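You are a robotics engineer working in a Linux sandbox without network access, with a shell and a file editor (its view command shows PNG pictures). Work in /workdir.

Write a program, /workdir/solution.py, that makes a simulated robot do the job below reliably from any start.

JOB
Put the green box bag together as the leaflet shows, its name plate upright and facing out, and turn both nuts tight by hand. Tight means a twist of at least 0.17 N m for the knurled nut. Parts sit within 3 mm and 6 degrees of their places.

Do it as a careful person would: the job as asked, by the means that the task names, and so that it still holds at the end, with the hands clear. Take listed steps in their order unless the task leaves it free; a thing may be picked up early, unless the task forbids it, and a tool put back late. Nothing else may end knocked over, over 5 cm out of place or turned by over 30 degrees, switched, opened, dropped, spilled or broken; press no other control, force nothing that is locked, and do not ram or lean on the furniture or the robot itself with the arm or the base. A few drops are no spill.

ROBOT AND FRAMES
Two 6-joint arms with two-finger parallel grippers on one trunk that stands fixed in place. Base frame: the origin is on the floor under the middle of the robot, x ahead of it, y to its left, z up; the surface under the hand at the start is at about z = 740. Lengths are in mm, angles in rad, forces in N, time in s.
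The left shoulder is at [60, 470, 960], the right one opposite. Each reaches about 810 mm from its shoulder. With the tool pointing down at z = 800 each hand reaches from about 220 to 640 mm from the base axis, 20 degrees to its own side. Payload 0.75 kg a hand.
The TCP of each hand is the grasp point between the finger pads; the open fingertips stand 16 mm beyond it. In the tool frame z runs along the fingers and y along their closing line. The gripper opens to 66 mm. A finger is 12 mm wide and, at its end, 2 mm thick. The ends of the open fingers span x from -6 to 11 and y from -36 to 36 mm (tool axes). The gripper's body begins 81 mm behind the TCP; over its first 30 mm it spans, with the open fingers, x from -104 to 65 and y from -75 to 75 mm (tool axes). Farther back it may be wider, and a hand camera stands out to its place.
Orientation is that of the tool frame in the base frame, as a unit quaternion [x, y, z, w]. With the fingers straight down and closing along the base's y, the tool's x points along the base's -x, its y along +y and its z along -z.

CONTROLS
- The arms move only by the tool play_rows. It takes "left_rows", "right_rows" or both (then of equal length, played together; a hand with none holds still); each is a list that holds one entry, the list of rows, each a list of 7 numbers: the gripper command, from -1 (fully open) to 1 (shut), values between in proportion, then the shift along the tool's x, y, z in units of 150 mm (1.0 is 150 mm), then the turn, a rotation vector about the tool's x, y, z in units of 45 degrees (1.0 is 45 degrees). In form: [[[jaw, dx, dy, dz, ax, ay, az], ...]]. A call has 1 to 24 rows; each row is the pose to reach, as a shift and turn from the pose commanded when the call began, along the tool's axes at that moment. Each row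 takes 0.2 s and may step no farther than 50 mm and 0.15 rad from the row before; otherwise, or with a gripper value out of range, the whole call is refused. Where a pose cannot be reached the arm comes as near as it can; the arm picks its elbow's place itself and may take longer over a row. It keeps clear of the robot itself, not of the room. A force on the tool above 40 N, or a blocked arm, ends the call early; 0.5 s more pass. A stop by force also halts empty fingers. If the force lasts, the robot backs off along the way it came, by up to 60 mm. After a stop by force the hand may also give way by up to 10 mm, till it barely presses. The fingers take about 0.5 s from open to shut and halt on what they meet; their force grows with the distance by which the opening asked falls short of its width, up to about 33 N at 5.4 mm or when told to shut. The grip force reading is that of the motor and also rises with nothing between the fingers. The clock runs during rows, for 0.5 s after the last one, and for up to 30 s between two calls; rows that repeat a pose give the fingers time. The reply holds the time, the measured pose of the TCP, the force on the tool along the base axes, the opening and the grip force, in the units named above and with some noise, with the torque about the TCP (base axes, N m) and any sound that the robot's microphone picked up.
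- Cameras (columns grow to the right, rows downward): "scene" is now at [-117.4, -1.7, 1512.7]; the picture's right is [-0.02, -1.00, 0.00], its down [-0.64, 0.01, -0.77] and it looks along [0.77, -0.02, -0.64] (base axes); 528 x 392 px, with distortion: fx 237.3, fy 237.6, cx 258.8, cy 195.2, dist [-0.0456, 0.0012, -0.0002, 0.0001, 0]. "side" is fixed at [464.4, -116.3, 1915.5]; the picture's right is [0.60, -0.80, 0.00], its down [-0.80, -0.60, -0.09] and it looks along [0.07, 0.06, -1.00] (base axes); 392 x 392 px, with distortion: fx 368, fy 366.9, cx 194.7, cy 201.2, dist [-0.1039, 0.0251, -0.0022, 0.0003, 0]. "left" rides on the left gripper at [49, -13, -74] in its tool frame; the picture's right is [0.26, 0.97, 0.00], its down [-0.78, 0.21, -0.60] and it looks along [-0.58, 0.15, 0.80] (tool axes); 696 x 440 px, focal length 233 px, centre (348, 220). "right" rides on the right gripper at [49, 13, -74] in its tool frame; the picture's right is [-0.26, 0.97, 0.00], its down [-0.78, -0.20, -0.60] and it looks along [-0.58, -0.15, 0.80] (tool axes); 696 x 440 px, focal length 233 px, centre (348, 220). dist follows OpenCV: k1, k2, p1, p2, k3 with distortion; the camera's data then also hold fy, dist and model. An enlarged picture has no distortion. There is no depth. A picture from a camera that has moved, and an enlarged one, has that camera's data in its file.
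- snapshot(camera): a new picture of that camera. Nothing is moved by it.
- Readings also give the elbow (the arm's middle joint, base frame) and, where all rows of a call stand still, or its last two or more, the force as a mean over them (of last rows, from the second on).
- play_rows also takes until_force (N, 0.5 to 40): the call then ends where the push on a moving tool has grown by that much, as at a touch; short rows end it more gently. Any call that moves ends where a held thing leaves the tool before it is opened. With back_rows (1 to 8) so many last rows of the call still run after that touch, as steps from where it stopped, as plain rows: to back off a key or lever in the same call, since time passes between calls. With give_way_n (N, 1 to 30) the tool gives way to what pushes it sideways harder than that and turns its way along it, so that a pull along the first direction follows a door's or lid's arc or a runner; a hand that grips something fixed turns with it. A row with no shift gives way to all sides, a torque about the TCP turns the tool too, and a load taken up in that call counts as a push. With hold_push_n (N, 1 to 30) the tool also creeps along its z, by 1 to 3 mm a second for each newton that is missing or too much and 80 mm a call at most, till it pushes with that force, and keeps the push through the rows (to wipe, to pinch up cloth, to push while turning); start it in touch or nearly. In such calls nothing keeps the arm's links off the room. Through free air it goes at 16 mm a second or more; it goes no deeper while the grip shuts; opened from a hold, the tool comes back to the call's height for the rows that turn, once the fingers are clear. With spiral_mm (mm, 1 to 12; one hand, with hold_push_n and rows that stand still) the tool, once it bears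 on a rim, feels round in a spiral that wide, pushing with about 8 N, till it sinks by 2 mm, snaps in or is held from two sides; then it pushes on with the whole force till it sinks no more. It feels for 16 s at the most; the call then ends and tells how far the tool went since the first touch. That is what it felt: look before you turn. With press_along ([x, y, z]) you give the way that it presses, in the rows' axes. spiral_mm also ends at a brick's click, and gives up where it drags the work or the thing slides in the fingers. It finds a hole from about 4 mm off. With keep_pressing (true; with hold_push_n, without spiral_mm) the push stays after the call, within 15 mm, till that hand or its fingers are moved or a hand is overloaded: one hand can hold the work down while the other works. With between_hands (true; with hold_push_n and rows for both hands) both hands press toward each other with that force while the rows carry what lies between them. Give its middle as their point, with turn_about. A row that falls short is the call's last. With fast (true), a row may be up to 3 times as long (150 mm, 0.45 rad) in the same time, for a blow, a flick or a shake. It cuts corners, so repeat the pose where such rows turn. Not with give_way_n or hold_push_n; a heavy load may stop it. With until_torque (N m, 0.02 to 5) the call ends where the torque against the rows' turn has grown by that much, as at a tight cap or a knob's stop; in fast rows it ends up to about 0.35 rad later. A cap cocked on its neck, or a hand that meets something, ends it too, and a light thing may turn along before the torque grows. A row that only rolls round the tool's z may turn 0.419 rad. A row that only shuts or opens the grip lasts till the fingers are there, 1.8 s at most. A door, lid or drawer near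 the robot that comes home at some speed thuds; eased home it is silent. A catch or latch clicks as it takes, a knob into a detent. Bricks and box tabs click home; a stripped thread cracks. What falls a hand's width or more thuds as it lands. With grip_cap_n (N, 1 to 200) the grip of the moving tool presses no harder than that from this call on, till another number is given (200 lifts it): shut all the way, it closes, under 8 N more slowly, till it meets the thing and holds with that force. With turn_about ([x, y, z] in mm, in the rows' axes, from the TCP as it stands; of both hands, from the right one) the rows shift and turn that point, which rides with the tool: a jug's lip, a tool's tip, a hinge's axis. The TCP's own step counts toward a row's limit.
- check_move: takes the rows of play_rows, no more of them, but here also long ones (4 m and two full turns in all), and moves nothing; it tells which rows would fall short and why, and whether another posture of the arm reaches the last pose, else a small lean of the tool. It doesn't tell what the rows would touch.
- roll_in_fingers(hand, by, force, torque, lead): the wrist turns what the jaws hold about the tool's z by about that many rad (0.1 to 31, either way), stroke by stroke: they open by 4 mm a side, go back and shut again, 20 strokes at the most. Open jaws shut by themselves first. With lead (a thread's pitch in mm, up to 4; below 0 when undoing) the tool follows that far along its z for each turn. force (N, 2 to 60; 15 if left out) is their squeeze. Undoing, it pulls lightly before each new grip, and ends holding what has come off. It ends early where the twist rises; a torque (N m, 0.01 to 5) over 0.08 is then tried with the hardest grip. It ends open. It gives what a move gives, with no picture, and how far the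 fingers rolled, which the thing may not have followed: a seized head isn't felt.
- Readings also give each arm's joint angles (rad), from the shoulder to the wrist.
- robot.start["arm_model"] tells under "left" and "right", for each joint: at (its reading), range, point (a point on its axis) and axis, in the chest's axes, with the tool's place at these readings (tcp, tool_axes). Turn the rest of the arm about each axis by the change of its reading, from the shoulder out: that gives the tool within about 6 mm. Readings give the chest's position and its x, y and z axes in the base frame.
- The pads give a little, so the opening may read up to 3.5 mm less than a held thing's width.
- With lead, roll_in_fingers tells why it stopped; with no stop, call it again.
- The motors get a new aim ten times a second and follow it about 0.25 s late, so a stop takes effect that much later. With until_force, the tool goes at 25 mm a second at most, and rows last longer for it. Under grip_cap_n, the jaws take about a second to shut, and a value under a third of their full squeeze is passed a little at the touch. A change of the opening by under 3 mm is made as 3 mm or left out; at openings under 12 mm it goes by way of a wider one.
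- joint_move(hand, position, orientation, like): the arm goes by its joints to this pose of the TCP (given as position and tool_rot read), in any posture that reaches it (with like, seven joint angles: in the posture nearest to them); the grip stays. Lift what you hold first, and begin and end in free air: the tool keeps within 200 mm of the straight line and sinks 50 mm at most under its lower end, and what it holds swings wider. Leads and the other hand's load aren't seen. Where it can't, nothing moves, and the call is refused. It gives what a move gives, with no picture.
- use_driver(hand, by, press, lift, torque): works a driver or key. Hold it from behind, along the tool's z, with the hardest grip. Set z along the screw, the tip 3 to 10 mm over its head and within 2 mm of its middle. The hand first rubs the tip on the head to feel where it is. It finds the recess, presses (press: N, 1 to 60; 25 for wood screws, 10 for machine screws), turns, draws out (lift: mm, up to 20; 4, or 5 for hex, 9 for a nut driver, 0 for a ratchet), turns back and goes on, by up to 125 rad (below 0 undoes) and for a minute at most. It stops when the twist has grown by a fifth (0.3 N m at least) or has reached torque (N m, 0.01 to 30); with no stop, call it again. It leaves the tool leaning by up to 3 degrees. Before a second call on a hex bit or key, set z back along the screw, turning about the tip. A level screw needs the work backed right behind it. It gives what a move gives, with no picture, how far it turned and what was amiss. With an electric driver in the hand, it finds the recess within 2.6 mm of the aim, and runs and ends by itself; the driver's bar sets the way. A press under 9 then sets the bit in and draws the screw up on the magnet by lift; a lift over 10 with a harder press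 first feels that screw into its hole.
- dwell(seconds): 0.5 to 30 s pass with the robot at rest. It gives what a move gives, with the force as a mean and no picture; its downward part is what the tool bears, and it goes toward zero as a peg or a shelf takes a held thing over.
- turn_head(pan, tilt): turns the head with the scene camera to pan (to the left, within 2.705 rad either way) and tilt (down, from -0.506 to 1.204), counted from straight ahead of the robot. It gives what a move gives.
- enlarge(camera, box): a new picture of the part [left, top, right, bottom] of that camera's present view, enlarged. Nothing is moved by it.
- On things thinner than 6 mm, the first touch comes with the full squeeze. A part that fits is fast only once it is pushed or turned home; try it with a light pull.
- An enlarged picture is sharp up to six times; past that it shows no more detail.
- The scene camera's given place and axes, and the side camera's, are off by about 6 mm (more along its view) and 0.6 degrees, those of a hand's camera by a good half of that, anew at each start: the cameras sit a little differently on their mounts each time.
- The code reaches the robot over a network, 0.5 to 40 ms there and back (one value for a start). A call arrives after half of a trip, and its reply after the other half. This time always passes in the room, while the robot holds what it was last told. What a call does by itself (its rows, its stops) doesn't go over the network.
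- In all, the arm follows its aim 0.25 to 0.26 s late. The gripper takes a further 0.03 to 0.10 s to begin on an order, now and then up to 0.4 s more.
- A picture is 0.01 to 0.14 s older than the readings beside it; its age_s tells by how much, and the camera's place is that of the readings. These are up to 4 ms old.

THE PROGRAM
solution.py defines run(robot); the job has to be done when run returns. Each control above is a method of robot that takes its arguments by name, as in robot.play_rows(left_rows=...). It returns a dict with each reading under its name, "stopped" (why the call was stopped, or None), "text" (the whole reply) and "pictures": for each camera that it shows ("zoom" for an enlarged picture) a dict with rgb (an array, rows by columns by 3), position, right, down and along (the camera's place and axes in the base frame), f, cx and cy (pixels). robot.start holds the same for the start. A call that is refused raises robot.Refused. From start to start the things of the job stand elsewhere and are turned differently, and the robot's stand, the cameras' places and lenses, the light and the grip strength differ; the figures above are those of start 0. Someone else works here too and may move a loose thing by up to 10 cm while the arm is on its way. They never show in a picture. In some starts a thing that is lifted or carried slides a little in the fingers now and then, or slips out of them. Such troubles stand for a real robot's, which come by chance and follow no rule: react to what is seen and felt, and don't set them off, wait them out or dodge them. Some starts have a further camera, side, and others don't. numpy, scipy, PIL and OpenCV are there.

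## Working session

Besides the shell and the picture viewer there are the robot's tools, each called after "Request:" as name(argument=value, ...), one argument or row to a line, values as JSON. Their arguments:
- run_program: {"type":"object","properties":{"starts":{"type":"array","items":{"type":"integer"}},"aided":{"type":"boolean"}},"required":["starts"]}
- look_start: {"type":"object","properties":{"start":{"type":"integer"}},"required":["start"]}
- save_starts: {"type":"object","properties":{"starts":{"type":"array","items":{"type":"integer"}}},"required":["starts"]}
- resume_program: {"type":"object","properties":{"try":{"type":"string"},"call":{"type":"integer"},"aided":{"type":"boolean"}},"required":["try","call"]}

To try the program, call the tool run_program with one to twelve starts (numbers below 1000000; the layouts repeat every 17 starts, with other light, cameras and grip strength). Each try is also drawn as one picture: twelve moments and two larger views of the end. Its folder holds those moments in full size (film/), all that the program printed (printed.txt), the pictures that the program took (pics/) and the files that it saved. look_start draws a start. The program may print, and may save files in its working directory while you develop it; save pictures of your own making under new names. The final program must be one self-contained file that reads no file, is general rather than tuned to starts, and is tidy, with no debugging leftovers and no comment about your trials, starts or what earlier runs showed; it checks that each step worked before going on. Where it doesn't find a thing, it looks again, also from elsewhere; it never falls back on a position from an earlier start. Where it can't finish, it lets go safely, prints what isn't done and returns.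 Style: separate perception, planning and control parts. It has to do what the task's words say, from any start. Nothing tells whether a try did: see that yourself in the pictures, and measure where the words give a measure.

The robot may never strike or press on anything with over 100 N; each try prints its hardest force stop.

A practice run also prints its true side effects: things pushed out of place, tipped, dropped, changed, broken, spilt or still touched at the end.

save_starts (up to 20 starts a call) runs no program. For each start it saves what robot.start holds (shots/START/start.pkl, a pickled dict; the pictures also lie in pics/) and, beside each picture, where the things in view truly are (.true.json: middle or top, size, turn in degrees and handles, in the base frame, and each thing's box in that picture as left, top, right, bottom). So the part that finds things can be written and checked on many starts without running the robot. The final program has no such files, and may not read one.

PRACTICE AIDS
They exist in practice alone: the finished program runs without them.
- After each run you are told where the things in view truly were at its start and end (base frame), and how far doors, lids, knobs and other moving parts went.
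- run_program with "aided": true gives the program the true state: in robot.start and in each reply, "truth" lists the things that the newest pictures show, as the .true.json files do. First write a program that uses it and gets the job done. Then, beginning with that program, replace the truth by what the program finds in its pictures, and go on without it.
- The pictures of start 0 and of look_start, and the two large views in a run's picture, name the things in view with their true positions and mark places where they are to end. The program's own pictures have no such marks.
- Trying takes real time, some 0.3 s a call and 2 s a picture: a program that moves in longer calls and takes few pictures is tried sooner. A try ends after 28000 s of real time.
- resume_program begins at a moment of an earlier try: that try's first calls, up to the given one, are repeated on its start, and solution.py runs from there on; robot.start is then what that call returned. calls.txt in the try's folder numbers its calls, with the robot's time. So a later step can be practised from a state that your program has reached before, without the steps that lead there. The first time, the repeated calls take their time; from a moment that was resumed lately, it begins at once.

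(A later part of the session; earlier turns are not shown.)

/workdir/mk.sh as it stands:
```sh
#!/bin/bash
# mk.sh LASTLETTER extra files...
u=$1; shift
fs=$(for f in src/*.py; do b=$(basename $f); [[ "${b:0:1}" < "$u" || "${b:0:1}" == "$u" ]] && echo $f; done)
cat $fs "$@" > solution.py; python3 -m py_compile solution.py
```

```bash
cd /workdir && cat src/m_job.py; cat src/d_robot.py
```

```text
# =============================================================================
# The job: finding things
# =============================================================================

VIEWS = (((300, 230, 1040), -35), ((420, 300, 1020), -85), ((330, 90, 1020), 10))


class Finder:
    """Looks for things with all the cameras."""

    def __init__(self, world, eyes, hands):
        self.world, self.eyes, self.hands = world, eyes, hands

    def look_round(self, wanted=None):
        """Looks at the table from above with each free hand, until a wanted thing is found; returns the pictures."""
        pictures = []
        for hand in (hand for hand in self.hands.values() if not hand.part):
            side = SIDE[hand.name]
            for place, yaw in VIEWS:
                if not (wanted and self.world.knows(wanted)):
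                    hand.arm.travel(pose(np.multiply(place, (1, side, 1)), pointing_down(side * yaw * DEG, 10 * DEG)))
                    pictures.append(self.eyes.look_about(hand.name))
            hand.park()
        return pictures

    def _add_view(self, pictures, point, radius, height):
        """Adds a hand camera's picture of what lies round a point, from a side that the pictures don't have yet."""
        sights = []
        for picture in pictures:
            with self.world.as_in(picture):
                sights.append(unit(self.world.place(picture.camera)[:3, 3] - point))
        hand, tool = viewing_pose(self.world, point, radius, height, sights)
        if hand:
            self.hands[hand].arm.travel(tool)
            room = np.vstack([circle(*point[:2], z, radius) for z in (TABLE, point[2] + 20)])
            pictures.append(self.eyes.picture(hand, room))
            self.hands[hand].park()

    def _overviews(self, name):
        """Pictures of where a part may have fallen, and then of the whole table."""
        near = np.r_[np.clip(apply(self.world.last_place[name], kind_of(name).shape.middle)[:2], *WORK_AREA), TABLE]
        pictures = [self.eyes.picture("scene", circle(*near, 170), 0)]
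        for _ in range(2):
            self._add_view(pictures, near, 140, 210)
        yield pictures
        yield self.eyes.table_pictures() + self.look_round()

    def _search(self, name):
        """Takes close looks at the spots where a part seems to be, until it is made out."""
        shape = kind_of(name).shape
        radius = norm(shape.high - shape.low) / 2
        for overview in self._overviews(name):
            spots = self.eyes.likely_spots(name, overview)
            close = [[self.eyes.picture("scene", circle(*spot, radius), 15)] for spot in spots]
            for count, least in ((3, 0.78), (4, 0.7)):
                for spot, pictures in zip(spots, close):
                    for _ in range(count - len(pictures)):
                        self._add_view(pictures, spot, radius + 12, 55 + 1.3 * radius)
                    if self.eyes.identify(name, pictures, least):
                        return

    def height_in_bag(self, name):
        """How far above its seat a part is; None if it isn't there. The lining shows well only from close by."""
        seated = apply(self.world.place("bag") @ SEATS[name], kind_of(name).shape.cloud)
        pictures = [self.eyes.picture("scene", np.vstack([self.eyes.outline(["bag"]), seated]), 12)]
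        if name == "lining":
            self._add_view(pictures, apply(self.world.place("bag"), BAG_TOP * UP), 100, 110)
        return self.eyes.height_in_bag(name, pictures[-1])

    def _note_if_seated(self, name):
        """A part that is found over its seat may be part of the way in."""
        world = self.world
        offs = [inverse(seat_of(world, name) @ turned) @ world.place(name) for turned in ways_round(name)]
        off = min(offs, key=lambda one: abs(yaw_of(one)))
        engaged = fit_of(name).entry - off[2, 3] > (1 if name in NUTS else 5)
        if engaged and norm(off[:2, 3]) < 3 and max(tilt_of(off), abs(yaw_of(off)) / 3) < 6 * DEG:
            world.put(name, raised(SEATS[name], max(off[2, 3], 0)), spread(0.7, 1.5, 0.7, 0.5), "bag")

    def find(self, name):
        """Makes sure that a thing's place is known. A part that has fallen may have dropped into its seat."""
        world = self.world
        if world.knows(name):
            return
        has_seat = name in SEATS and all(host == "bag" or world.in_bag(host) for host in fit_of(name).hosts)
        if name not in world.upset:
            self.look_round(name)
        elif has_seat and self.height_in_bag(name) is not None:
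            world.upset.remove(name)
        if not world.knows(name):
            self._search(name)
            if not world.knows(name):
                raise Setback(f"the {name} isn't found")
            if has_seat:
                self._note_if_seated(name)


# =============================================================================
# The job: its steps
# =============================================================================

ATTEMPTS, SAME_SETBACKS = 16, 6


class Job:
    def __init__(self, robot):
        self.world = World(np.eye(4))
        self.link = Link(robot, self.world)
        self.link.call("turn_head", pan=0.0, tilt=0.8)
        scene = self.link.call("snapshot", camera="scene")["pictures"]["scene"]
        self.eyes = Eyes(self.link, self.world, dict(robot.start["pictures"], scene=scene))
        self.world.put("scene camera", self.eyes.whole["scene"].given, spread(6, 6, 0.6, 0.6))
        self.hands = {name: Hand(self.link, self.world, self.eyes, name) for name in HANDS}
        self.finder = Finder(self.world, self.eyes, self.hands)
        self.failed_grips, self.insertions = [], 0

    def survey(self):
        for hand in self.hands.values():
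            hand.arm.jump(HOME[hand.name])
        self.eyes.review_table()
        self.finder.look_round()

    def locate(self, name):
        """Brings the table up to date, and makes sure of the bag and of one part. Of two loose twins, the one on the
        left is the first."""
        world, twin = self.world, name.replace("1", "2")
        if not (self._holder_of(name) and world.knows("bag")):
            self.eyes.review_table()
        self.finder.find("bag")
        self.finder.find(name)
        if name != twin and all(world.knows(one) and world.parent[one] is None for one in (name, twin)):
            if world.place(name)[1, 3] < world.place(twin)[1, 3]:
                world.swap(name, twin)

    # --- moving things --------------------------------------------------------------------------------------

    def _holder_of(self, name):
        return next((hand for hand in self.hands.values() if hand.part == name), None)

    def _planner(self, name):
        """A grip that has failed twice isn't tried again."""
        return Planner(self.world, name, [one for one in self.failed_grips if self.failed_grips.count(one) > 1])

    def _picks(self, planner):
        """The ways to have a part in hand: as it is held, or as it can be taken."""
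        hand = self._holder_of(planner.name)
        if not hand:
            return planner.picks(self.world.place(planner.name))
        hand.grip = hand.present_grip()
        return [Carry(0.0, hand.name, hand.grip)]

    def _take(self, name, carry):
        if not carry.hand:
            raise Setback(f"no way is found to move the {name}")
        hand = self.hands[carry.hand]
        if not hand.part:
            self.failed_grips.append((carry.hand, carry.grip))
            hand.take(name, carry.grip)
            self.failed_grips, self.insertions = [], 0
        return hand

    def _move(self, name, carry):
        hand = self._take(name, carry)
        hand.set_down(carry.goal)
        hand.park()

    def _work_free(self, planner):
        """For a part that no hand can take where it lies: pushes it out of its corner, or else takes the bag away."""
        world, name = self.world, planner.name
        hand, tool, way = planner.push(world.place(name))
        if hand:
            return self.hands[hand].push(name, tool, way)
        hemmed_in = in_work_place(name, world.place(name)) and not self._bag_is_to_move()
        if hemmed_in and world.place(name)[2, 3] < TABLE + 40 and not world.in_bag("rim"):
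            mover = self._planner("bag")
            self._move("bag", mover.anywhere(self._picks(mover)))
        world.lose(name)
        raise Setback(f"no hand gets at the {name}")

    def _put_aside(self, name):
        """Moves a part to a free place; if it can be, to one from which it gets to its seat."""
        planner, saved = self._planner(name), self.world.snapshot()
        picks = self._picks(planner)
        if not picks:
            return self._work_free(planner)
        if self._bag_is_to_move():
            self.world.put("bag", WORK_PLACE, np.zeros(6))
        carry = planner.relay(picks)
        self.world.restore(saved)
        self._move(name, carry if carry.hand else planner.anywhere(picks))

    def _bag_is_to_move(self):
        """Once the rim is on, the bag has no wall left to take it by."""
        off = step_between(self.world.place("bag"), WORK_PLACE)
        return (norm(off[:3]) > 35 or norm(off[3:]) > 12 * DEG) and not self.world.in_bag("rim")

    def bring_bag(self):
        """Clears the work place, and sets the bag there."""
        world = self.world
        for _ in range(len(THINGS)):
            held = next((hand.part for hand in self.hands.values() if hand.part), None)
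            for name in {held or "bag", *world.upset}:
                self.locate(name)
            if not held and not self._bag_is_to_move():
                return
            in_the_way = [name for name in world.things()
                          if name in SEATS and not world.in_bag(name) and in_work_place(name, world.place(name))]
            name = held or (*in_the_way, "bag")[0]
            if name == "bag":
                planner = self._planner(name)
                picks = self._picks(planner)
                carry = planner.to_place(picks, WORK_PLACE)
                self._move(name, carry if carry.hand or not held else planner.anywhere(picks))
            else:
                self._put_aside(name)
        raise Setback("the bag doesn't get to the work place")

    def _seating(self, hand):
        """How the part that a hand holds can go to its seat, as it lies in the fingers now."""
        planner, (slid, swung), planned = self._planner(hand.part), hand.slip(), hand.grip
        carry = planner.seating(hand.name, hand.present_grip())
        if not carry.hand and slid < 6 and swung < 4 * DEG:
            carry = planner.seating(hand.name, planned)
        return carry if hand.holds(planned) and self.insertions < 3 else Carry()

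    def bring_in(self, name):
        """Takes a part and puts it in, if need be by way of other places on the table."""
        for _ in range(6):
            hand = self._holder_of(name)
            if not hand:
                carry = self._planner(name).to_seat(self.world.place(name))
                hand = self._take(name, carry) if carry.hand else None
            carry = self._seating(hand) if hand else Carry()
            if carry.hand:
                hand.grip, self.insertions = carry.grip, self.insertions + 1
                (ThreadStart if name in NUTS else Insertion)(hand, carry.goal).run()
                return hand
            self._put_aside(name)
            self.locate(name)
        raise Setback(f"the {name} can't be taken in a way that gets it to its place")

    def clear_hands(self):
        for hand in self.hands.values():
            hand.back_off()

    # --- the steps ------------------------------------------------------------------------------------------

    def check_seated(self, name, hand):
        """Makes sure that a part is down in its seat, and presses it there if it sticks."""
        world = self.world
        for presses in range(3):
            if presses:
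                hand.press_on(name, 12.0)
                hand.withdraw(name)
            hand.park()
            height = self.finder.height_in_bag(name)
            if height is None:
                world.lose(name)
                raise Setback(f"the {name} isn't seen in its place")
            if min(norm(step_between(SEATS[name] @ way, world.local[name])[3:]) for way in ways_round(name)) > 45 * DEG:
                break
            if height < 2.8:
                return
        world.attach(name, None)
        raise Setback(f"the {name} doesn't sit as it should")

    def _nearer_hand(self, name):
        return self.hands["left" if seat_of(self.world, name)[1, 3] > 0 else "right"]

    def _check_under(self, nut):
        """The parts that a nut goes on lie loose, and may have been jolted off since they were put on."""
        world, washer = self.world, nut.replace("nut", "washer")
        for name in ("handle", washer):
            if world.in_bag(name) and self.finder.height_in_bag(name) is None:
                world.lose(name)
        self.finder.find("handle")
        if not world.in_bag("handle"):
            raise Setback("the handle has come off its studs")
        if not world.in_bag(washer):
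            self.fit(washer)

    def fit(self, name):
        if name in NUTS and not (self._holder_of(name) or self.world.in_bag(name)):
            self.finder.find("bag")
            self._check_under(name)
        self.locate(name)
        if self._bag_is_to_move():
            self.bring_bag()
        hand = self._nearer_hand(name) if self.world.in_bag(name) else self.bring_in(name)
        if name in NUTS:
            NutTurning(hand, name).run_down()
            hand.park()
        else:
            self.check_seated(name, hand)

    def tighten(self, nut):
        """One hand turns the nut, while the other keeps the bag from turning along."""
        self.locate(nut)
        if not self.world.in_bag(nut):
            self.fit(nut)
        hand = self._nearer_hand(nut)
        helper, turning = self.hands[other(hand.name)], NutTurning(hand, nut)
        turning.come()
        helper.steady_bag(nut)
        turning.tighten()
        helper.arm.open_to(WIDEST)
        helper.withdraw("handle")
        self.clear_hands()

    def let_go(self):
        """Leaves nothing in the hands."""
        for hand in self.hands.values():
            if hand.part:
                planner = self._planner(hand.part)
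                self._move(hand.part, planner.anywhere(self._picks(planner)))

    def persist(self, step, *arguments):
        """Tries a step until it works, unless it keeps failing in the same way; tells whether it worked."""
        setbacks = []
        while len(setbacks) < ATTEMPTS and not any(setbacks.count(one) == SAME_SETBACKS for one in setbacks):
            try:
                if setbacks:
                    self.clear_hands()
                step(*arguments)
                return True
            except (Setback, ArithmeticError, LookupError, ValueError) as setback:
                print(f"Setback: {setback}")
                setbacks.append(str(setback))
        return False

    def run(self):
        steps = [("look over the table", self.survey), ("bring the bag within reach", self.bring_bag),
                 *((f"fit the {name}", self.fit, name) for name in SEATS),
                 *((f"tighten the {nut}", self.tighten, nut) for nut in NUTS)]
        while steps and self.persist(*steps[0][1:]):
            del steps[0]
        if steps:
            self.persist(self.let_go)
            self.persist(self.clear_hands)
            print("Not done: " + ", ".join(step[0] for step in steps))
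        else:
            print("Done: the bag is put together, and both nuts are tight")


def run(robot):
    Job(robot).run()


# =============================================================================
# Models: the robot
# =============================================================================

HANDS = ("left", "right")
SIDE = {"left": 1, "right": -1}
SHOULDER = {hand: np.array([60.0, 470.0 * side, 960.0]) for hand, side in SIDE.items()}
UPPER_ARM, FOREARM, TOOL_LENGTH = np.array([59.55, 0.0, 300.0]), 300.0, 199.8
JOINT_LOW = np.array([-3.0, -1.75, 0.40, -2.6, 0.35, -2.95])
JOINT_HIGH = np.array([3.0, 1.15, 3.00, 2.6, 2.15, 2.95])
WIDEST = 66.0
PAD = np.array([3.5, 0.0, 11.0])

FINGER_TIP = np.vstack([box((-1.44, 8.45), (0, 1.47), (15.9,)), box((-21.2, 19.95), (5.38, 25.26), (-40,))])
FINGER_ROOT = np.vstack([FINGER_TIP[4:], box((-24, 29), (7, 32), (-56, -81))])
FINGERS = [Shape([("black", mirrored(p, y=s)) for p in (FINGER_TIP, FINGER_ROOT)], grain=4) for s in BOTH]
OPEN_FINGERS = Shape([("black", mirrored(FINGER_TIP + Y * WIDEST / 2, y=s)) for s in BOTH],
                     grain=1, trust=lambda p: p[:, 2] > -30)
HAND_BODY = Shape([("black", box(*sides)) for sides in (
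    ((-34, 34), (-76, 76), (-135, -75)), ((30, 66), (-27, 27), (-105, -65)),
    ((-104, -30), (-30, 30), (-155, -100)), ((-40, 40), (-40, 40), (-230, -135)))], grain=8)
LINK = Shape([("black", box((-32, 32), (-38, 38), (0, 300)))], grain=10)
BASE_PLATE = Shape([("black", box((-150, 180), (-700, 700), (TABLE, 833)))], grain=8)


def other(hand):
    return "left" if hand == "right" else "right"


def links(hand, q):
    """The frames of the six joints (each before its link), their axes, and the tool's pose."""
    frames, axes, now = [], [], pose(SHOULDER[hand])
    offsets = (0, 0, 0), UPPER_ARM, (0, 0, FOREARM), (0, 0, 0), (0, 0, 0), (0, 0, TOOL_LENGTH)
    for angle, rolls, offset in zip(q, (1, 0, 0, 1, 0, 1), offsets):
        axis = np.array([0.0, 1 - rolls, -SIDE[hand] * rolls])
        now = now @ pose(axes=turn(axis * angle))
        frames.append(now)
        axes.append(now[:3, :3] @ axis)
        now = now @ pose(offset)
    return np.array(frames), np.array(axes), now


def forward(hand, q):
    return links(hand, q)[2]


def jacobian(hand, q, point=None):
    """How a point riding on the tool (the TCP if none) shifts and turns with the joints."""
    frames, axes, tool = links(hand, q)
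    return np.vstack([np.cross(axes, (tool[:3, 3] if point is None else point) - frames[:, :3, 3]).T, axes.T])


def weight_on_joints(hand, q):
    """Roughly the torque (N m) of the arm's own weight on each joint."""
    frames, axes, tool = links(hand, q)
    at = frames[:, :3, 3]
    masses = (1, 0.3 * at[1] + 0.7 * at[2], 0.8), (2, (at[2] + at[3]) / 2, 0.75), (5, (at[4] + tool[:3, 3]) / 2, 0.9)
    return sum(np.sum(axes * np.cross(place - at, -0.0098 * mass * UP), 1) * (np.arange(6) <= last)
               for last, place, mass in masses)


def backward(hand, tool):
    """Joint angles for a pose, with the elbow up and the wrist bent down."""
    spin = -SIDE[hand]
    wrist = tool[:3, 3] - TOOL_LENGTH * tool[:3, 2] - SHOULDER[hand]
    upper, crook = norm(UPPER_ARM), np.arctan2(UPPER_ARM[0], UPPER_ARM[2])
    bend = np.arccos(np.clip((wrist @ wrist - upper ** 2 - FOREARM ** 2) / (2 * upper * FOREARM), -1, 0.998))
    waist = np.arctan2(wrist[1], wrist[0])
    lift = (np.arctan2(np.hypot(*wrist[:2]), wrist[2]) - crook
            - np.arctan2(FOREARM * np.sin(bend), upper + FOREARM * np.cos(bend)))
    m = (rot_z(waist) @ rot_y(lift + bend + crook)).T @ tool[:3, :3]
    return np.array([spin * waist, lift, bend + crook, spin * np.arctan2(m[1, 2], m[0, 2]),
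                     np.arccos(np.clip(m[2, 2], -1, 1)), spin * np.arctan2(m[2, 1], -m[2, 0])])


def room_in_joints(q):
    """How far the nearest joint is from the end of its easy range; below zero the pose is out of reach."""
    return np.minimum(q - JOINT_LOW, JOINT_HIGH - q).min()


def pointing_down(yaw=0.0, lean=0.0):
    """Tool axes with the camera facing along yaw, and the wrist leaning back to the camera's side."""
    return rot_z(yaw) @ rot_y(np.pi - lean)


def camera_mount(hand):
    """The hand camera's pose in the tool frame, as built."""
    side = SIDE[hand]
    axes = np.array([[0.256 * side, 0.967, 0], [-0.776, 0.2055 * side, -0.596], [-0.576, 0.153 * side, 0.803]]).T
    return pose((48.3, -12.75 * side, -73.8), Rotation.from_matrix(axes).as_matrix())


def finger_bodies(tool, gap):
    return [(finger, tool @ shift(y=s * gap / 2)) for finger, s in zip(FINGERS, BOTH)]


def fingertips(gap):
    return np.vstack([mirrored(FINGER_TIP[:4] + Y * gap / 2, y=s) for s in BOTH])


def arm_bodies(hand, q, tool):
    frames = links(hand, q)[0]
    return [(HAND_BODY, tool), (LINK, frames[2]), (LINK, frames[1] @ pose(axes=rot_y(11 * DEG)))]
```

```bash
cd /workdir && ./mk.sh m && wc -l solution.py && awk 'length>120' solution.py | wc -l && grep -n "open(\|pickle\|truth\|imwrite" solution.py; diff <(cat old/solution_final_b.py) solution.py; cp solution.py old/solution_final_c.py; mkdir -p old/src_053 && cp src/* old/src_053/
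```

```text
3165 solution.py
0
1657a1658,1662
> def room_at_base(points):
>     """How far the nearest of some points is in front of the robot's base plate, or above it."""
>     return np.maximum(points[:, 0] - BASE_PLATE.high[0], points[:, 2] - BASE_PLATE.high[2]).min()
> 
> 
1680c1685,1687
<         return self._distance(finger_bodies(tool, gap), self.things, 30.0)
---
>         fingers = finger_bodies(tool, gap)
>         corners = np.vstack([apply(place, finger.hull) for finger, place in fingers])
>         return min(self._distance(fingers, self.things, 30.0), room_at_base(corners))
1692,1693c1699
<         over_plate = np.maximum(corners[:, 0] - BASE_PLATE.high[0], corners[:, 2] - BASE_PLATE.high[2]).min()
<         return min(self._distance(bodies, self.things, 40.0), corners[:, 2].min() - TABLE, over_plate - 5)
---
>         return min(self._distance(bodies, self.things, 40.0), corners[:, 2].min() - TABLE, room_at_base(corners) - 5)
1724,1725c1730
<         over_plate = np.maximum(points[:, 0] - BASE_PLATE.high[0], points[:, 2] - BASE_PLATE.high[2]).min()
<         return min(self.finger_room(tool, gap), self.body_room(tool, q), self.load_room(tool), over_plate,
---
>         return min(self.finger_room(tool, gap), self.body_room(tool, q), self.load_room(tool), room_at_base(points),
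```

Request:
run_program(
  starts=[500],
)

```text
start 500: the program ran to its end; ended at 1132 s after 536 calls; force stops 0; side effects: none; picture: runs/053_start500/film.png
truly, at the start (base frame, mm): bag lining middle [291.0, 301.0, 788.0], turned 169.0 degrees; divider middle [571.0, 272.0, 791.0], turned -99.0 degrees; divider middle [560.0, 205.0, 791.0], turned -99.0 degrees; mirror panel middle [549.0, 134.0, 790.0], turned -99.0 degrees; name plate middle [539.0, 67.0, 762.0], turned -99.0 degrees; bag rim middle [373.0, -364.0, 757.0], turned -88.0 degrees; bag handle middle [684.0, -414.0, 776.0], turned 132.0 degrees; leather washer middle [646.0, -161.0, 744.0], turned 144.0 degrees; leather washer middle [544.0, -190.0, 744.0], turned -69.0 degrees; knurled nut middle [331.0, -49.0, 751.0], turned 102.0 degrees; knurled nut middle [445.0, 186.0, 751.0], turned 162.0 degrees; box bag middle [466.0, -100.0, 807.0], turned -90.0 degrees; panel holder middle [555.0, 171.0, 752.0], turned -99.0 degrees; rim rest middle [373.0, -364.0, 747.0], turned -88.0 degrees
truly, at the end (base frame, mm): bag lining middle [266.0, 12.0, 797.0], turned 91.0 degrees; divider middle [265.0, 46.0, 798.0], turned 1.0 degrees; divider middle [266.0, -22.0, 798.0], turned 1.0 degrees; mirror panel middle [450.0, 8.0, 771.0], turned 156.0 degrees; name plate middle [539.0, 66.0, 762.0], turned -99.0 degrees; bag rim middle [373.0, -364.0, 757.0], turned -88.0 degrees; bag handle middle [684.0, -414.0, 776.0], turned 132.0 degrees; leather washer middle [646.0, -161.0, 744.0], turned 144.0 degrees; leather washer middle [544.0, -190.0, 744.0], turned -69.0 degrees; knurled nut middle [292.0, -208.0, 751.0], turned 11.0 degrees; knurled nut middle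 [445.0, 186.0, 751.0], turned 162.0 degrees; rim rest middle [373.0, -364.0, 747.0], turned -88.0 degrees
Setback: the left arm was stopped: stopped in row 22 (left hand): the held thing left the tool; the commanded pose is now the measured one
Setback: the left hand doesn't see the mirror
Setback: the left hand doesn't see the mirror
Setback: the left hand doesn't see the mirror
Setback: the left hand doesn't see the mirror
Setback: the left hand doesn't see the mirror
Setback: the left hand doesn't see the mirror
Not done: fit the mirror, fit the plate, fit the rim, fit the handle, fit the washer 1, fit the washer 2, fit the nut 1, fit the nut 2, tighten the nut 1, tighten the nut 2
```

View /workdir/runs/053_start500/film.png

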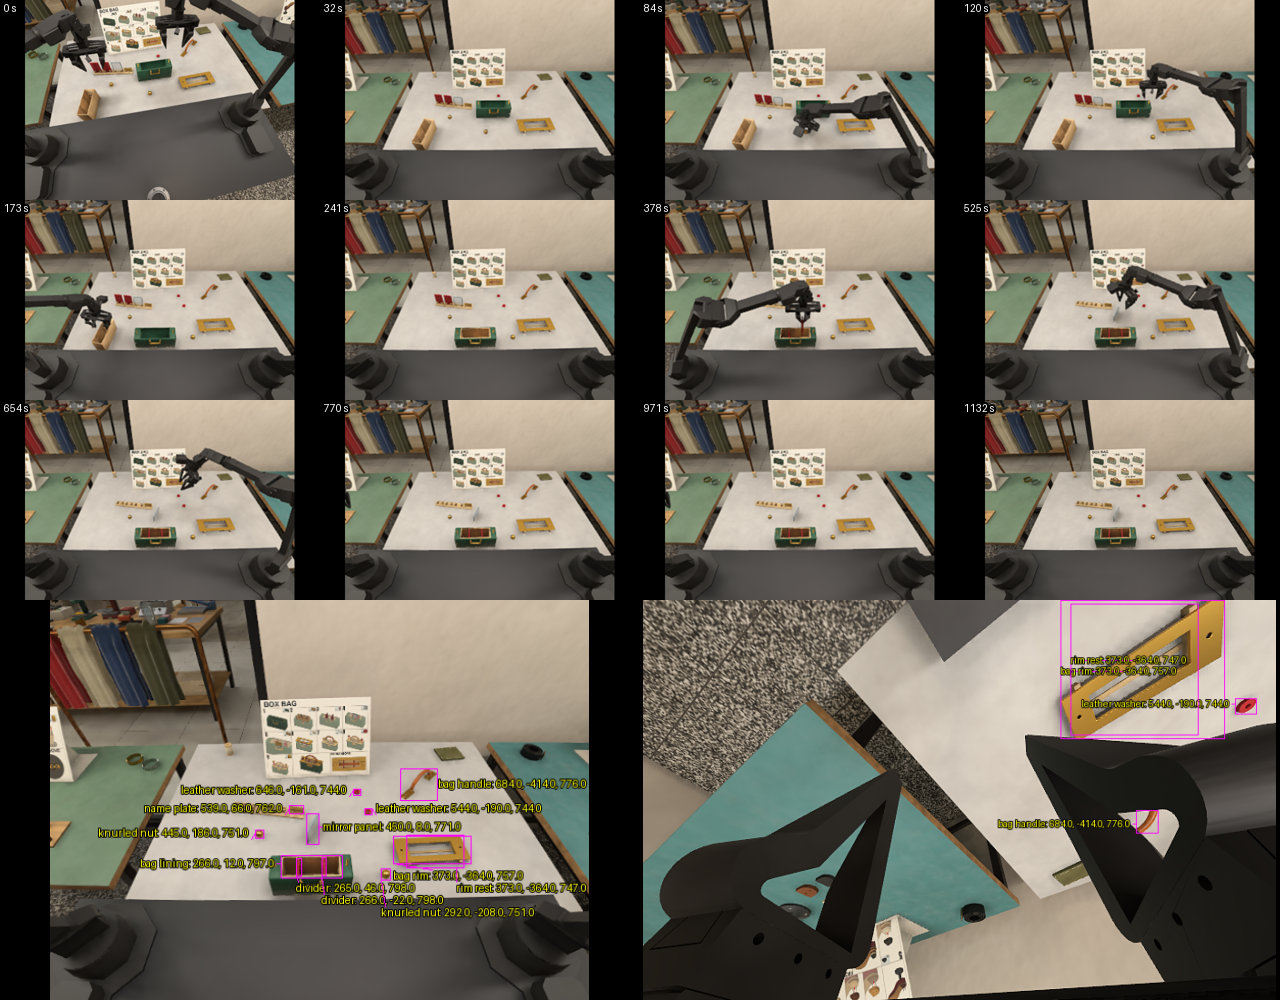

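```bash
cd /workdir && ls runs/053_start500 && ls runs/053_start500/pics | tail -70 | tr '\n' ' ' && grep -n "left the tool" runs/053_start500/calls.txt | cut -c1-300; wc -l runs/053_start500/calls.txt; cat res.py mont.py; cat exp/devhook.py
```

```text
calls.txt
film
film.png
pics
printed.txt
solution.py
459_zoom.json 459_zoom.png 467_zoom.json 467_zoom.png 473_zoom.json 473_zoom.png 474_zoom.json 474_zoom.png 475_zoom.json 475_zoom.png 476_zoom.json 476_zoom.png 477_zoom.json 477_zoom.png 480_zoom.json 480_zoom.png 487_zoom.json 487_zoom.png 491_zoom.json 491_zoom.png 494_zoom.json 494_zoom.png 500_zoom.json 500_zoom.png 508_zoom.json 508_zoom.png 514_zoom.json 514_zoom.png 515_zoom.json 515_zoom.png 516_zoom.json 516_zoom.png 517_zoom.json 517_zoom.png 518_zoom.json 518_zoom.png 521_zoom.json 521_zoom.png 527_zoom.json 527_zoom.png 532_zoom.json 532_zoom.png 535_zoom.json 535_zoom.png 541_zoom.json 541_zoom.png 549_zoom.json 549_zoom.png 555_zoom.json 555_zoom.png 556_zoom.json 556_zoom.png 557_zoom.json 557_zoom.png 558_zoom.json 558_zoom.png 559_zoom.json 559_zoom.png 562_zoom.json 562_zoom.png 568_zoom.json 568_zoom.png 572_zoom.json 572_zoom.png 575_zoom.json 575_zoom.png 582_zoom.json 582_zoom.png 589_zoom.json 589_zoom.png 536 runs/053_start500/calls.txt
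# res.py RUN tag|call|idN [until] [files]: builds a solution that resumes there
import sys,pickle,base64,zlib,subprocess
from dev import *
d=pickle.load(open(rundir(sys.argv[1])+'/dev.pkl','rb'));k=sys.argv[2]
if k.startswith('id'):
    load_src(globals(),'m');I=d['ids'][int(k[2:])];S=[s for s in d['states'] if s['call']<=I['call']][-1]
    w=World(np.eye(4));w.restore(I['snap']);L=Link.__new__(Link);L.world=w;w.joints=dict(S['joints']);w.gap=dict(S['gap'])
    L._read([r for n,a,r in d['log'][:I['call']+1] if 'left_joint angles' in r][-1])
    S.update(call=I['call'],snap=I['snap'],joints=w.joints,gap=w.gap,arms={h:(HOME[h],66.,*v[2:]) for h,v in S['arms'].items()})
else: S=[s for s in d['states'] if (s['call']>=int(k) if k.isdigit() else s['tag']==k)][0]
S['until']=sys.argv[3] if len(sys.argv)>3 else 'nut 2'
open('exp/resume.py','w').write('import zlib,base64\nRESUME=pickle.loads(zlib.decompress(base64.b64decode(%r)))\n'%base64.b64encode(zlib.compress(pickle.dumps(S))))
subprocess.run('./mk.sh m exp/devhook.py '+' '.join(sys.argv[4:])+' exp/resume.py',shell=True);print(rundir(sys.argv[1]),'call',S['call'],S['tag'])
import sys
from PIL import Image, ImageDraw
def mont(files,out,cols=2,rot=None,scale=1):
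    ims=[Image.open(f).convert('RGB') for f in files]
    ims=[i.rotate(180) if (rot if rot is not None else i.size==(696,440)) else i for i in ims]
    ims=[i.resize((int(i.width*scale),int(i.height*scale)),Image.LANCZOS) for i in ims]
    w=max(i.width for i in ims);h=max(i.height for i in ims)
    M=Image.new('RGB',(w*cols,h*((len(ims)+cols-1)//cols)))
    for k,i in enumerate(ims):
        ImageDraw.Draw(i).text((3,3),files[k].split('/')[-1],fill=(0,255,255))
        M.paste(i,(k%cols*w,k//cols*h))
    M.save(out)
if __name__=='__main__':
    import glob
    d=sys.argv[1];cols=int(sys.argv[2]);sc=float(sys.argv[3])
    d=glob.glob(f'runs/{d}*')[0]
    mont([glob.glob(f'{d}/pics/{int(n):03d}_*.png')[0] for n in sys.argv[4:]],'pics/m.png',cols,scale=sc)


import pickle,time,sys,os,traceback
np.set_printoptions(precision=2,suppress=True,linewidth=160)
import builtins
_out=open('log.txt','w')
def print(*a,**k):
    builtins.print(*a,file=_out,flush=True)
    if str(a[0]).startswith(('EXC','Not done','Done','Setback')): builtins.print(*a)
LOG=[];MEAS=[];T0=time.time()
class Tap:
    def __init__(s,r): s._r=r;s.start=r.start;s.Refused=r.Refused;LOG.append(('start',{},r.start))
    def __getattr__(s,name):
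        def f(**k):
            r=getattr(s._r,name)(**k);Tap.N+=1;LOG.append((name,k,r))
            if r.get('stopped'): print('  STOP',Tap.N,name,r['stopped'])
            t=r.get('text','')
            for l in t.split('\n'):
                if 'sound' in l.lower() or 'hear' in l.lower() or 'thud' in l or 'click' in l: print('  SOUND',Tap.N,l[:200])
            return r
        return f
Tap.N=0
_measure=World.measure
def measure_(self,picture,name):
    before=self.snapshot();j=dict(self.joints);g=dict(self.gap);a=self.relative(picture.camera,name)
    share=_measure(self,picture,name);b=self.relative(picture.camera,name)
    d=step_between(np.eye(4),inverse(a)@b)*[1,1,1,57.3,57.3,57.3]
    if share is not None:
        MEAS.append(dict(call=Tap.N,name=name,share=share,before=before[:3]+(np.diag(before[3]).astype(np.float32),),after=self.snapshot()[:3],joints=j,gap=g,lw=float(self.shapes['lining'].high[1]*2)))
        print(f'   m{len(MEAS)-1} c{Tap.N} {picture.camera[:-7]} f{picture.f:.0f} {name} {share:.2f}',' '.join(f'{x:.1f}' for x in d))
    return share
World.measure=measure_
def _trace(cls,name,show=lambda s,a,r:''):
    fn=getattr(cls,name)
    def w(s,*a,**k):
        n=Tap.N;t=time.process_time()
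        r=fn(s,*a,**k);print(f'{" " if cls is not Job else "== "}{name} c{n}-{Tap.N} {time.process_time()-t:.0f}s',show(s,a,r));return r
    setattr(cls,name,w)
_trace(Arm,'settle',lambda s,a,r:f"{r} miss {np.array(s.miss(*a[:3]))} sag {(s.sag*1000).round()}")
_trace(Hand,'take',lambda s,a,r:f"{a[0]} {s.name} lean {a[1].lean/DEG:.0f} gap {s.arm.gap} off {step_between(inverse(a[1].tool),s.world.relative(s.name,a[0]))*[1,1,1,57.3,57.3,57.3]}")
for _n in ('set_down','press_on','steady_bag'): _trace(Hand,_n,lambda s,a,r:f"{s.name} F {s.link.last[s.name+'_ft_force']}")
_trace(Insertion,'_engage',lambda s,a,r:f"{r} height {s.height():.1f}")
_trace(Insertion,'_sinks_to',lambda s,a,r:f"{r} {np.array(s.arm.miss(a[0],s.hand.underside(),-UP))} Fz {s.hand.link.last[s.hand.name+'_ft_force'][2]}")
_trace(ThreadStart,'_takes',lambda s,a,r:f"{r} height {s.height():.1f}")
_trace(NutTurning,'_take_anew',lambda s,a,r:f"nut {s.world.local[s.nut][2,3]-125:.1f} in hand {s.world.relative(s.hand.name,s.nut)[:3,3]} gap {s.arm.gap} bag {s.world.place('bag')[:2,3]} {yaw_of(s.world.place('bag'))/DEG:.1f}")
_trace(NutTurning,'_turn_firmly',lambda s,a,r:f"in hand {s.world.relative(s.hand.name,s.nut)[:3,3]} gap {s.arm.gap} "+' '.join(f"{x*100:.0f}" for x in r))
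_trace(Arm,'press',lambda s,a,r:f"{r} {s.link.last[s.hand+'_ft_force']} q-c {((s.world.joints[s.hand]-s.command)*1000).round()}")
_trace(Finder,'height_in_bag',lambda s,a,r:f"{a[0]} {r if r is None else round(r,1)}")
_score=Overview.score;SC=[]
def score_(s,b): r=_score(s,b);SC.append(r);return r
Overview.score=score_
_gone=Eyes._gone
def gone_(s,p,n):
    r=_gone(s,p,n)
    if SC and not isinstance(SC[-1],str): SC[-1]=f"{n[:2]}{SC[-1]*100:.0f}"
    return r
Eyes._gone=gone_
def _sc(s,a,r):
    t=' '.join(map(str,SC));SC.clear();return t+f" unknown {[n for n in THINGS if not s.world.knows(n)]}"
_trace(Eyes,'review_table',_sc)
for _n in ('survey','bring_bag','fit','tighten'): _trace(Job,_n,lambda s,a,r:f"{a} t={time.time()-T0:.0f} clock {s.link.last.get('clock')} "+(str(step_between(SEATS[a[0]],s.world.relative('bag',a[0]))*[1,1,1,57.3,57.3,57.3]) if a else ''))
def _pl(T): return f"{T[:3,3].round()} tilt {tilt_of(T)/DEG:.0f} yaw {yaw_of(T)/DEG:.0f}"
def _cy(c): return f"{c.hand} lean {c.grip.lean/DEG:.0f} pinch {c.grip.pinch.frame[:3,3]} w{c.grip.width} cost {c.cost:.1f} goal {_pl(c.goal)}" if c.hand else 'NONE'
_trace(Eyes,'likely_spots',lambda s,a,r:f"{a[0]} near {s.world.last_place[a[0]][:3,3].round()} {r.round().tolist()}")
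FG=[];_fg=Eyes._fit_guess
def fg_(s,n,p):
    global print
    pr=print;print=lambda *a,**k:None;k=len(MEAS);r=_fg(s,n,p);print=pr;del MEAS[k:];FG.append((sum(r),r[0],s.world.place(n)));return r
Eyes._fit_guess=fg_
def _id(s,a,r):
    t=' | '.join(f"m{m:.2f} e{e:.2f} t{tilt_of(T)/DEG:.0f}" for m,e,T in sorted(FG,key=lambda o:-o[0])[:3]);FG.clear()
    w=s.world;IDS.append(dict(call=Tap.N,name=a[0],ok=r,snap=w.snapshot(),last=w.last_place[a[0]],pics=[(p.call,p.readings) for p in a[1]]))
    return f"{a[0]} {r} {_pl(w.place(a[0])) if r else ''} unread {s.unread} {t}"
IDS=[];_trace(Eyes,'identify',_id)
_picture=Eyes.picture
def picture_(s,*a,**k): p=_picture(s,*a,**k);p.call=Tap.N;return p
Eyes.picture=picture_
_trace(Planner,'relay',lambda s,a,r:f"{s.name} picks {len(a[0])} {_cy(r)}")
_trace(Planner,'push',lambda s,a,r:f"{s.name} {r[0]} {r[2]} "+(f'slant {slant(r[1])/DEG:.0f} at {r[1][:3,3]}' if r[0] else ''))
_trace(Arm,'move_by',lambda s,a,r:f"{a[0]} {s.tool[:3,3]} F {s.link.last[s.hand+'_ft_force']}")
_trace(Planner,'anywhere',lambda s,a,r:f"{s.name} {_cy(r)}")
_trace(Job,'_seating',lambda s,a,r:f"{_cy(r)[:60]} slip {a[0].slip()[0]:.1f} {a[0].slip()[1]/DEG:.1f}")
for _n,_f in list(READERS.items()):
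    def _w(p,w,n,f=_f):
        r=f(p,w,n)
        if r[0] is not None: print('  READ',n,p.camera,'c',getattr(p,'call',0),[k for k,F in enumerate(kind_of(n).flips) if np.allclose(F,r[0])],r[1])
        return r
    READERS[_n]=_w
PLAY=[];_play=Arm._play
def play_(s,commands,**k):
    q0=s.world.joints[s.hand];c0=s.command
    try: _play(s,commands,**k)
    finally: PLAY.append(dict(call=Tap.N,hand=s.hand,q0=q0,c0=c0,commands=np.array(commands),q=s.world.joints[s.hand],side=s.side.copy(),sag=s.sag.copy(),by=sys._getframe(1).f_code.co_name,load=s.world.riding_on(s.hand)))
Arm._play=play_
STATES=[];RESUME=None
_persist=Job.persist
_locate=Job.locate
def locate_(job,name):
    _locate(job,name)
    if getattr(job,'tag',None): keep(job,job.tag)
Job.locate=locate_
def persist_(job,step,*a):
    job.tag=('' if step==job.fit else 'tighten ')+a[0] if a else None
    if a: keep(job,job.tag)
    return _persist(job,step,*a)
def keep(job,tag):
    w=job.world
    if not any(x.part for x in job.hands.values()): STATES.append(dict(call=Tap.N,tag=tag,snap=w.snapshot(),joints=dict(w.joints),gap=dict(w.gap),
        sets=(set(w.missed),set(w.upset),set(job.eyes.unread),dict(w.last_place)),arms={h:(x.arm.command,x.arm.opening,x.arm.sag,x.arm.side) for h,x in job.hands.items()},
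        whole={c:{k:v for k,v in p.__dict__.items() if k!='smooth'} for c,p in job.eyes.whole.items()}))
Job.persist=persist_
def resumed(robot):
    S=RESUME;Tap.N=S['call'];LOG.extend([('none',{},{})]*S['call'])
    job=Job.__new__(Job);w=job.world=World(np.eye(4));w.restore(S['snap']);w.joints=dict(S['joints']);w.gap=dict(S['gap'])
    job.link=Link(robot,w);e=job.eyes=Eyes.__new__(Eyes);e.link,e.world,e.whole=job.link,w,{}
    for c,d in S['whole'].items(): e.whole[c]=Picture.__new__(Picture);e.whole[c].__dict__.update(d)
    job.hands={h:Hand(job.link,w,e,h) for h in HANDS}
    for h,x in job.hands.items(): x.arm.command,x.arm.opening,x.arm.sag,x.arm.side=S['arms'][h]
    names=list(SEATS);job.failed_grips=[];job.insertions=0;job.finder=Finder(w,e,job.hands)
    w.missed,w.upset,e.unread,w.last_place=S.get('sets',(set(),set(),{'plate'},w.last_place))
    steps=[(job.fit,n,n) for n in names]+[(job.tighten,n,'tighten '+n) for n in NUTS];tags=[x[2] for x in steps]
    for f,n,_ in steps[tags.index(S['tag']):tags.index(S['until'])+1]:
        if not job.persist(f,n): print('Not done:',n);break
_run=run
def run(robot):
    try: (resumed if RESUME else _run)(Tap(robot))
    except Exception as e: print("EXC",repr(e),[f"{f.name}:{f.lineno}" for f in traceback.extract_tb(e.__traceback__) if f.name!="w"])
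    finally:
        for _,_,r in LOG:
            for p in (r.get('pictures') or {}).values(): p.pop('rgb',None)
        pickle.dump(dict(log=LOG,meas=MEAS,play=PLAY,states=STATES,ids=IDS),open('dev.pkl','wb'))
```

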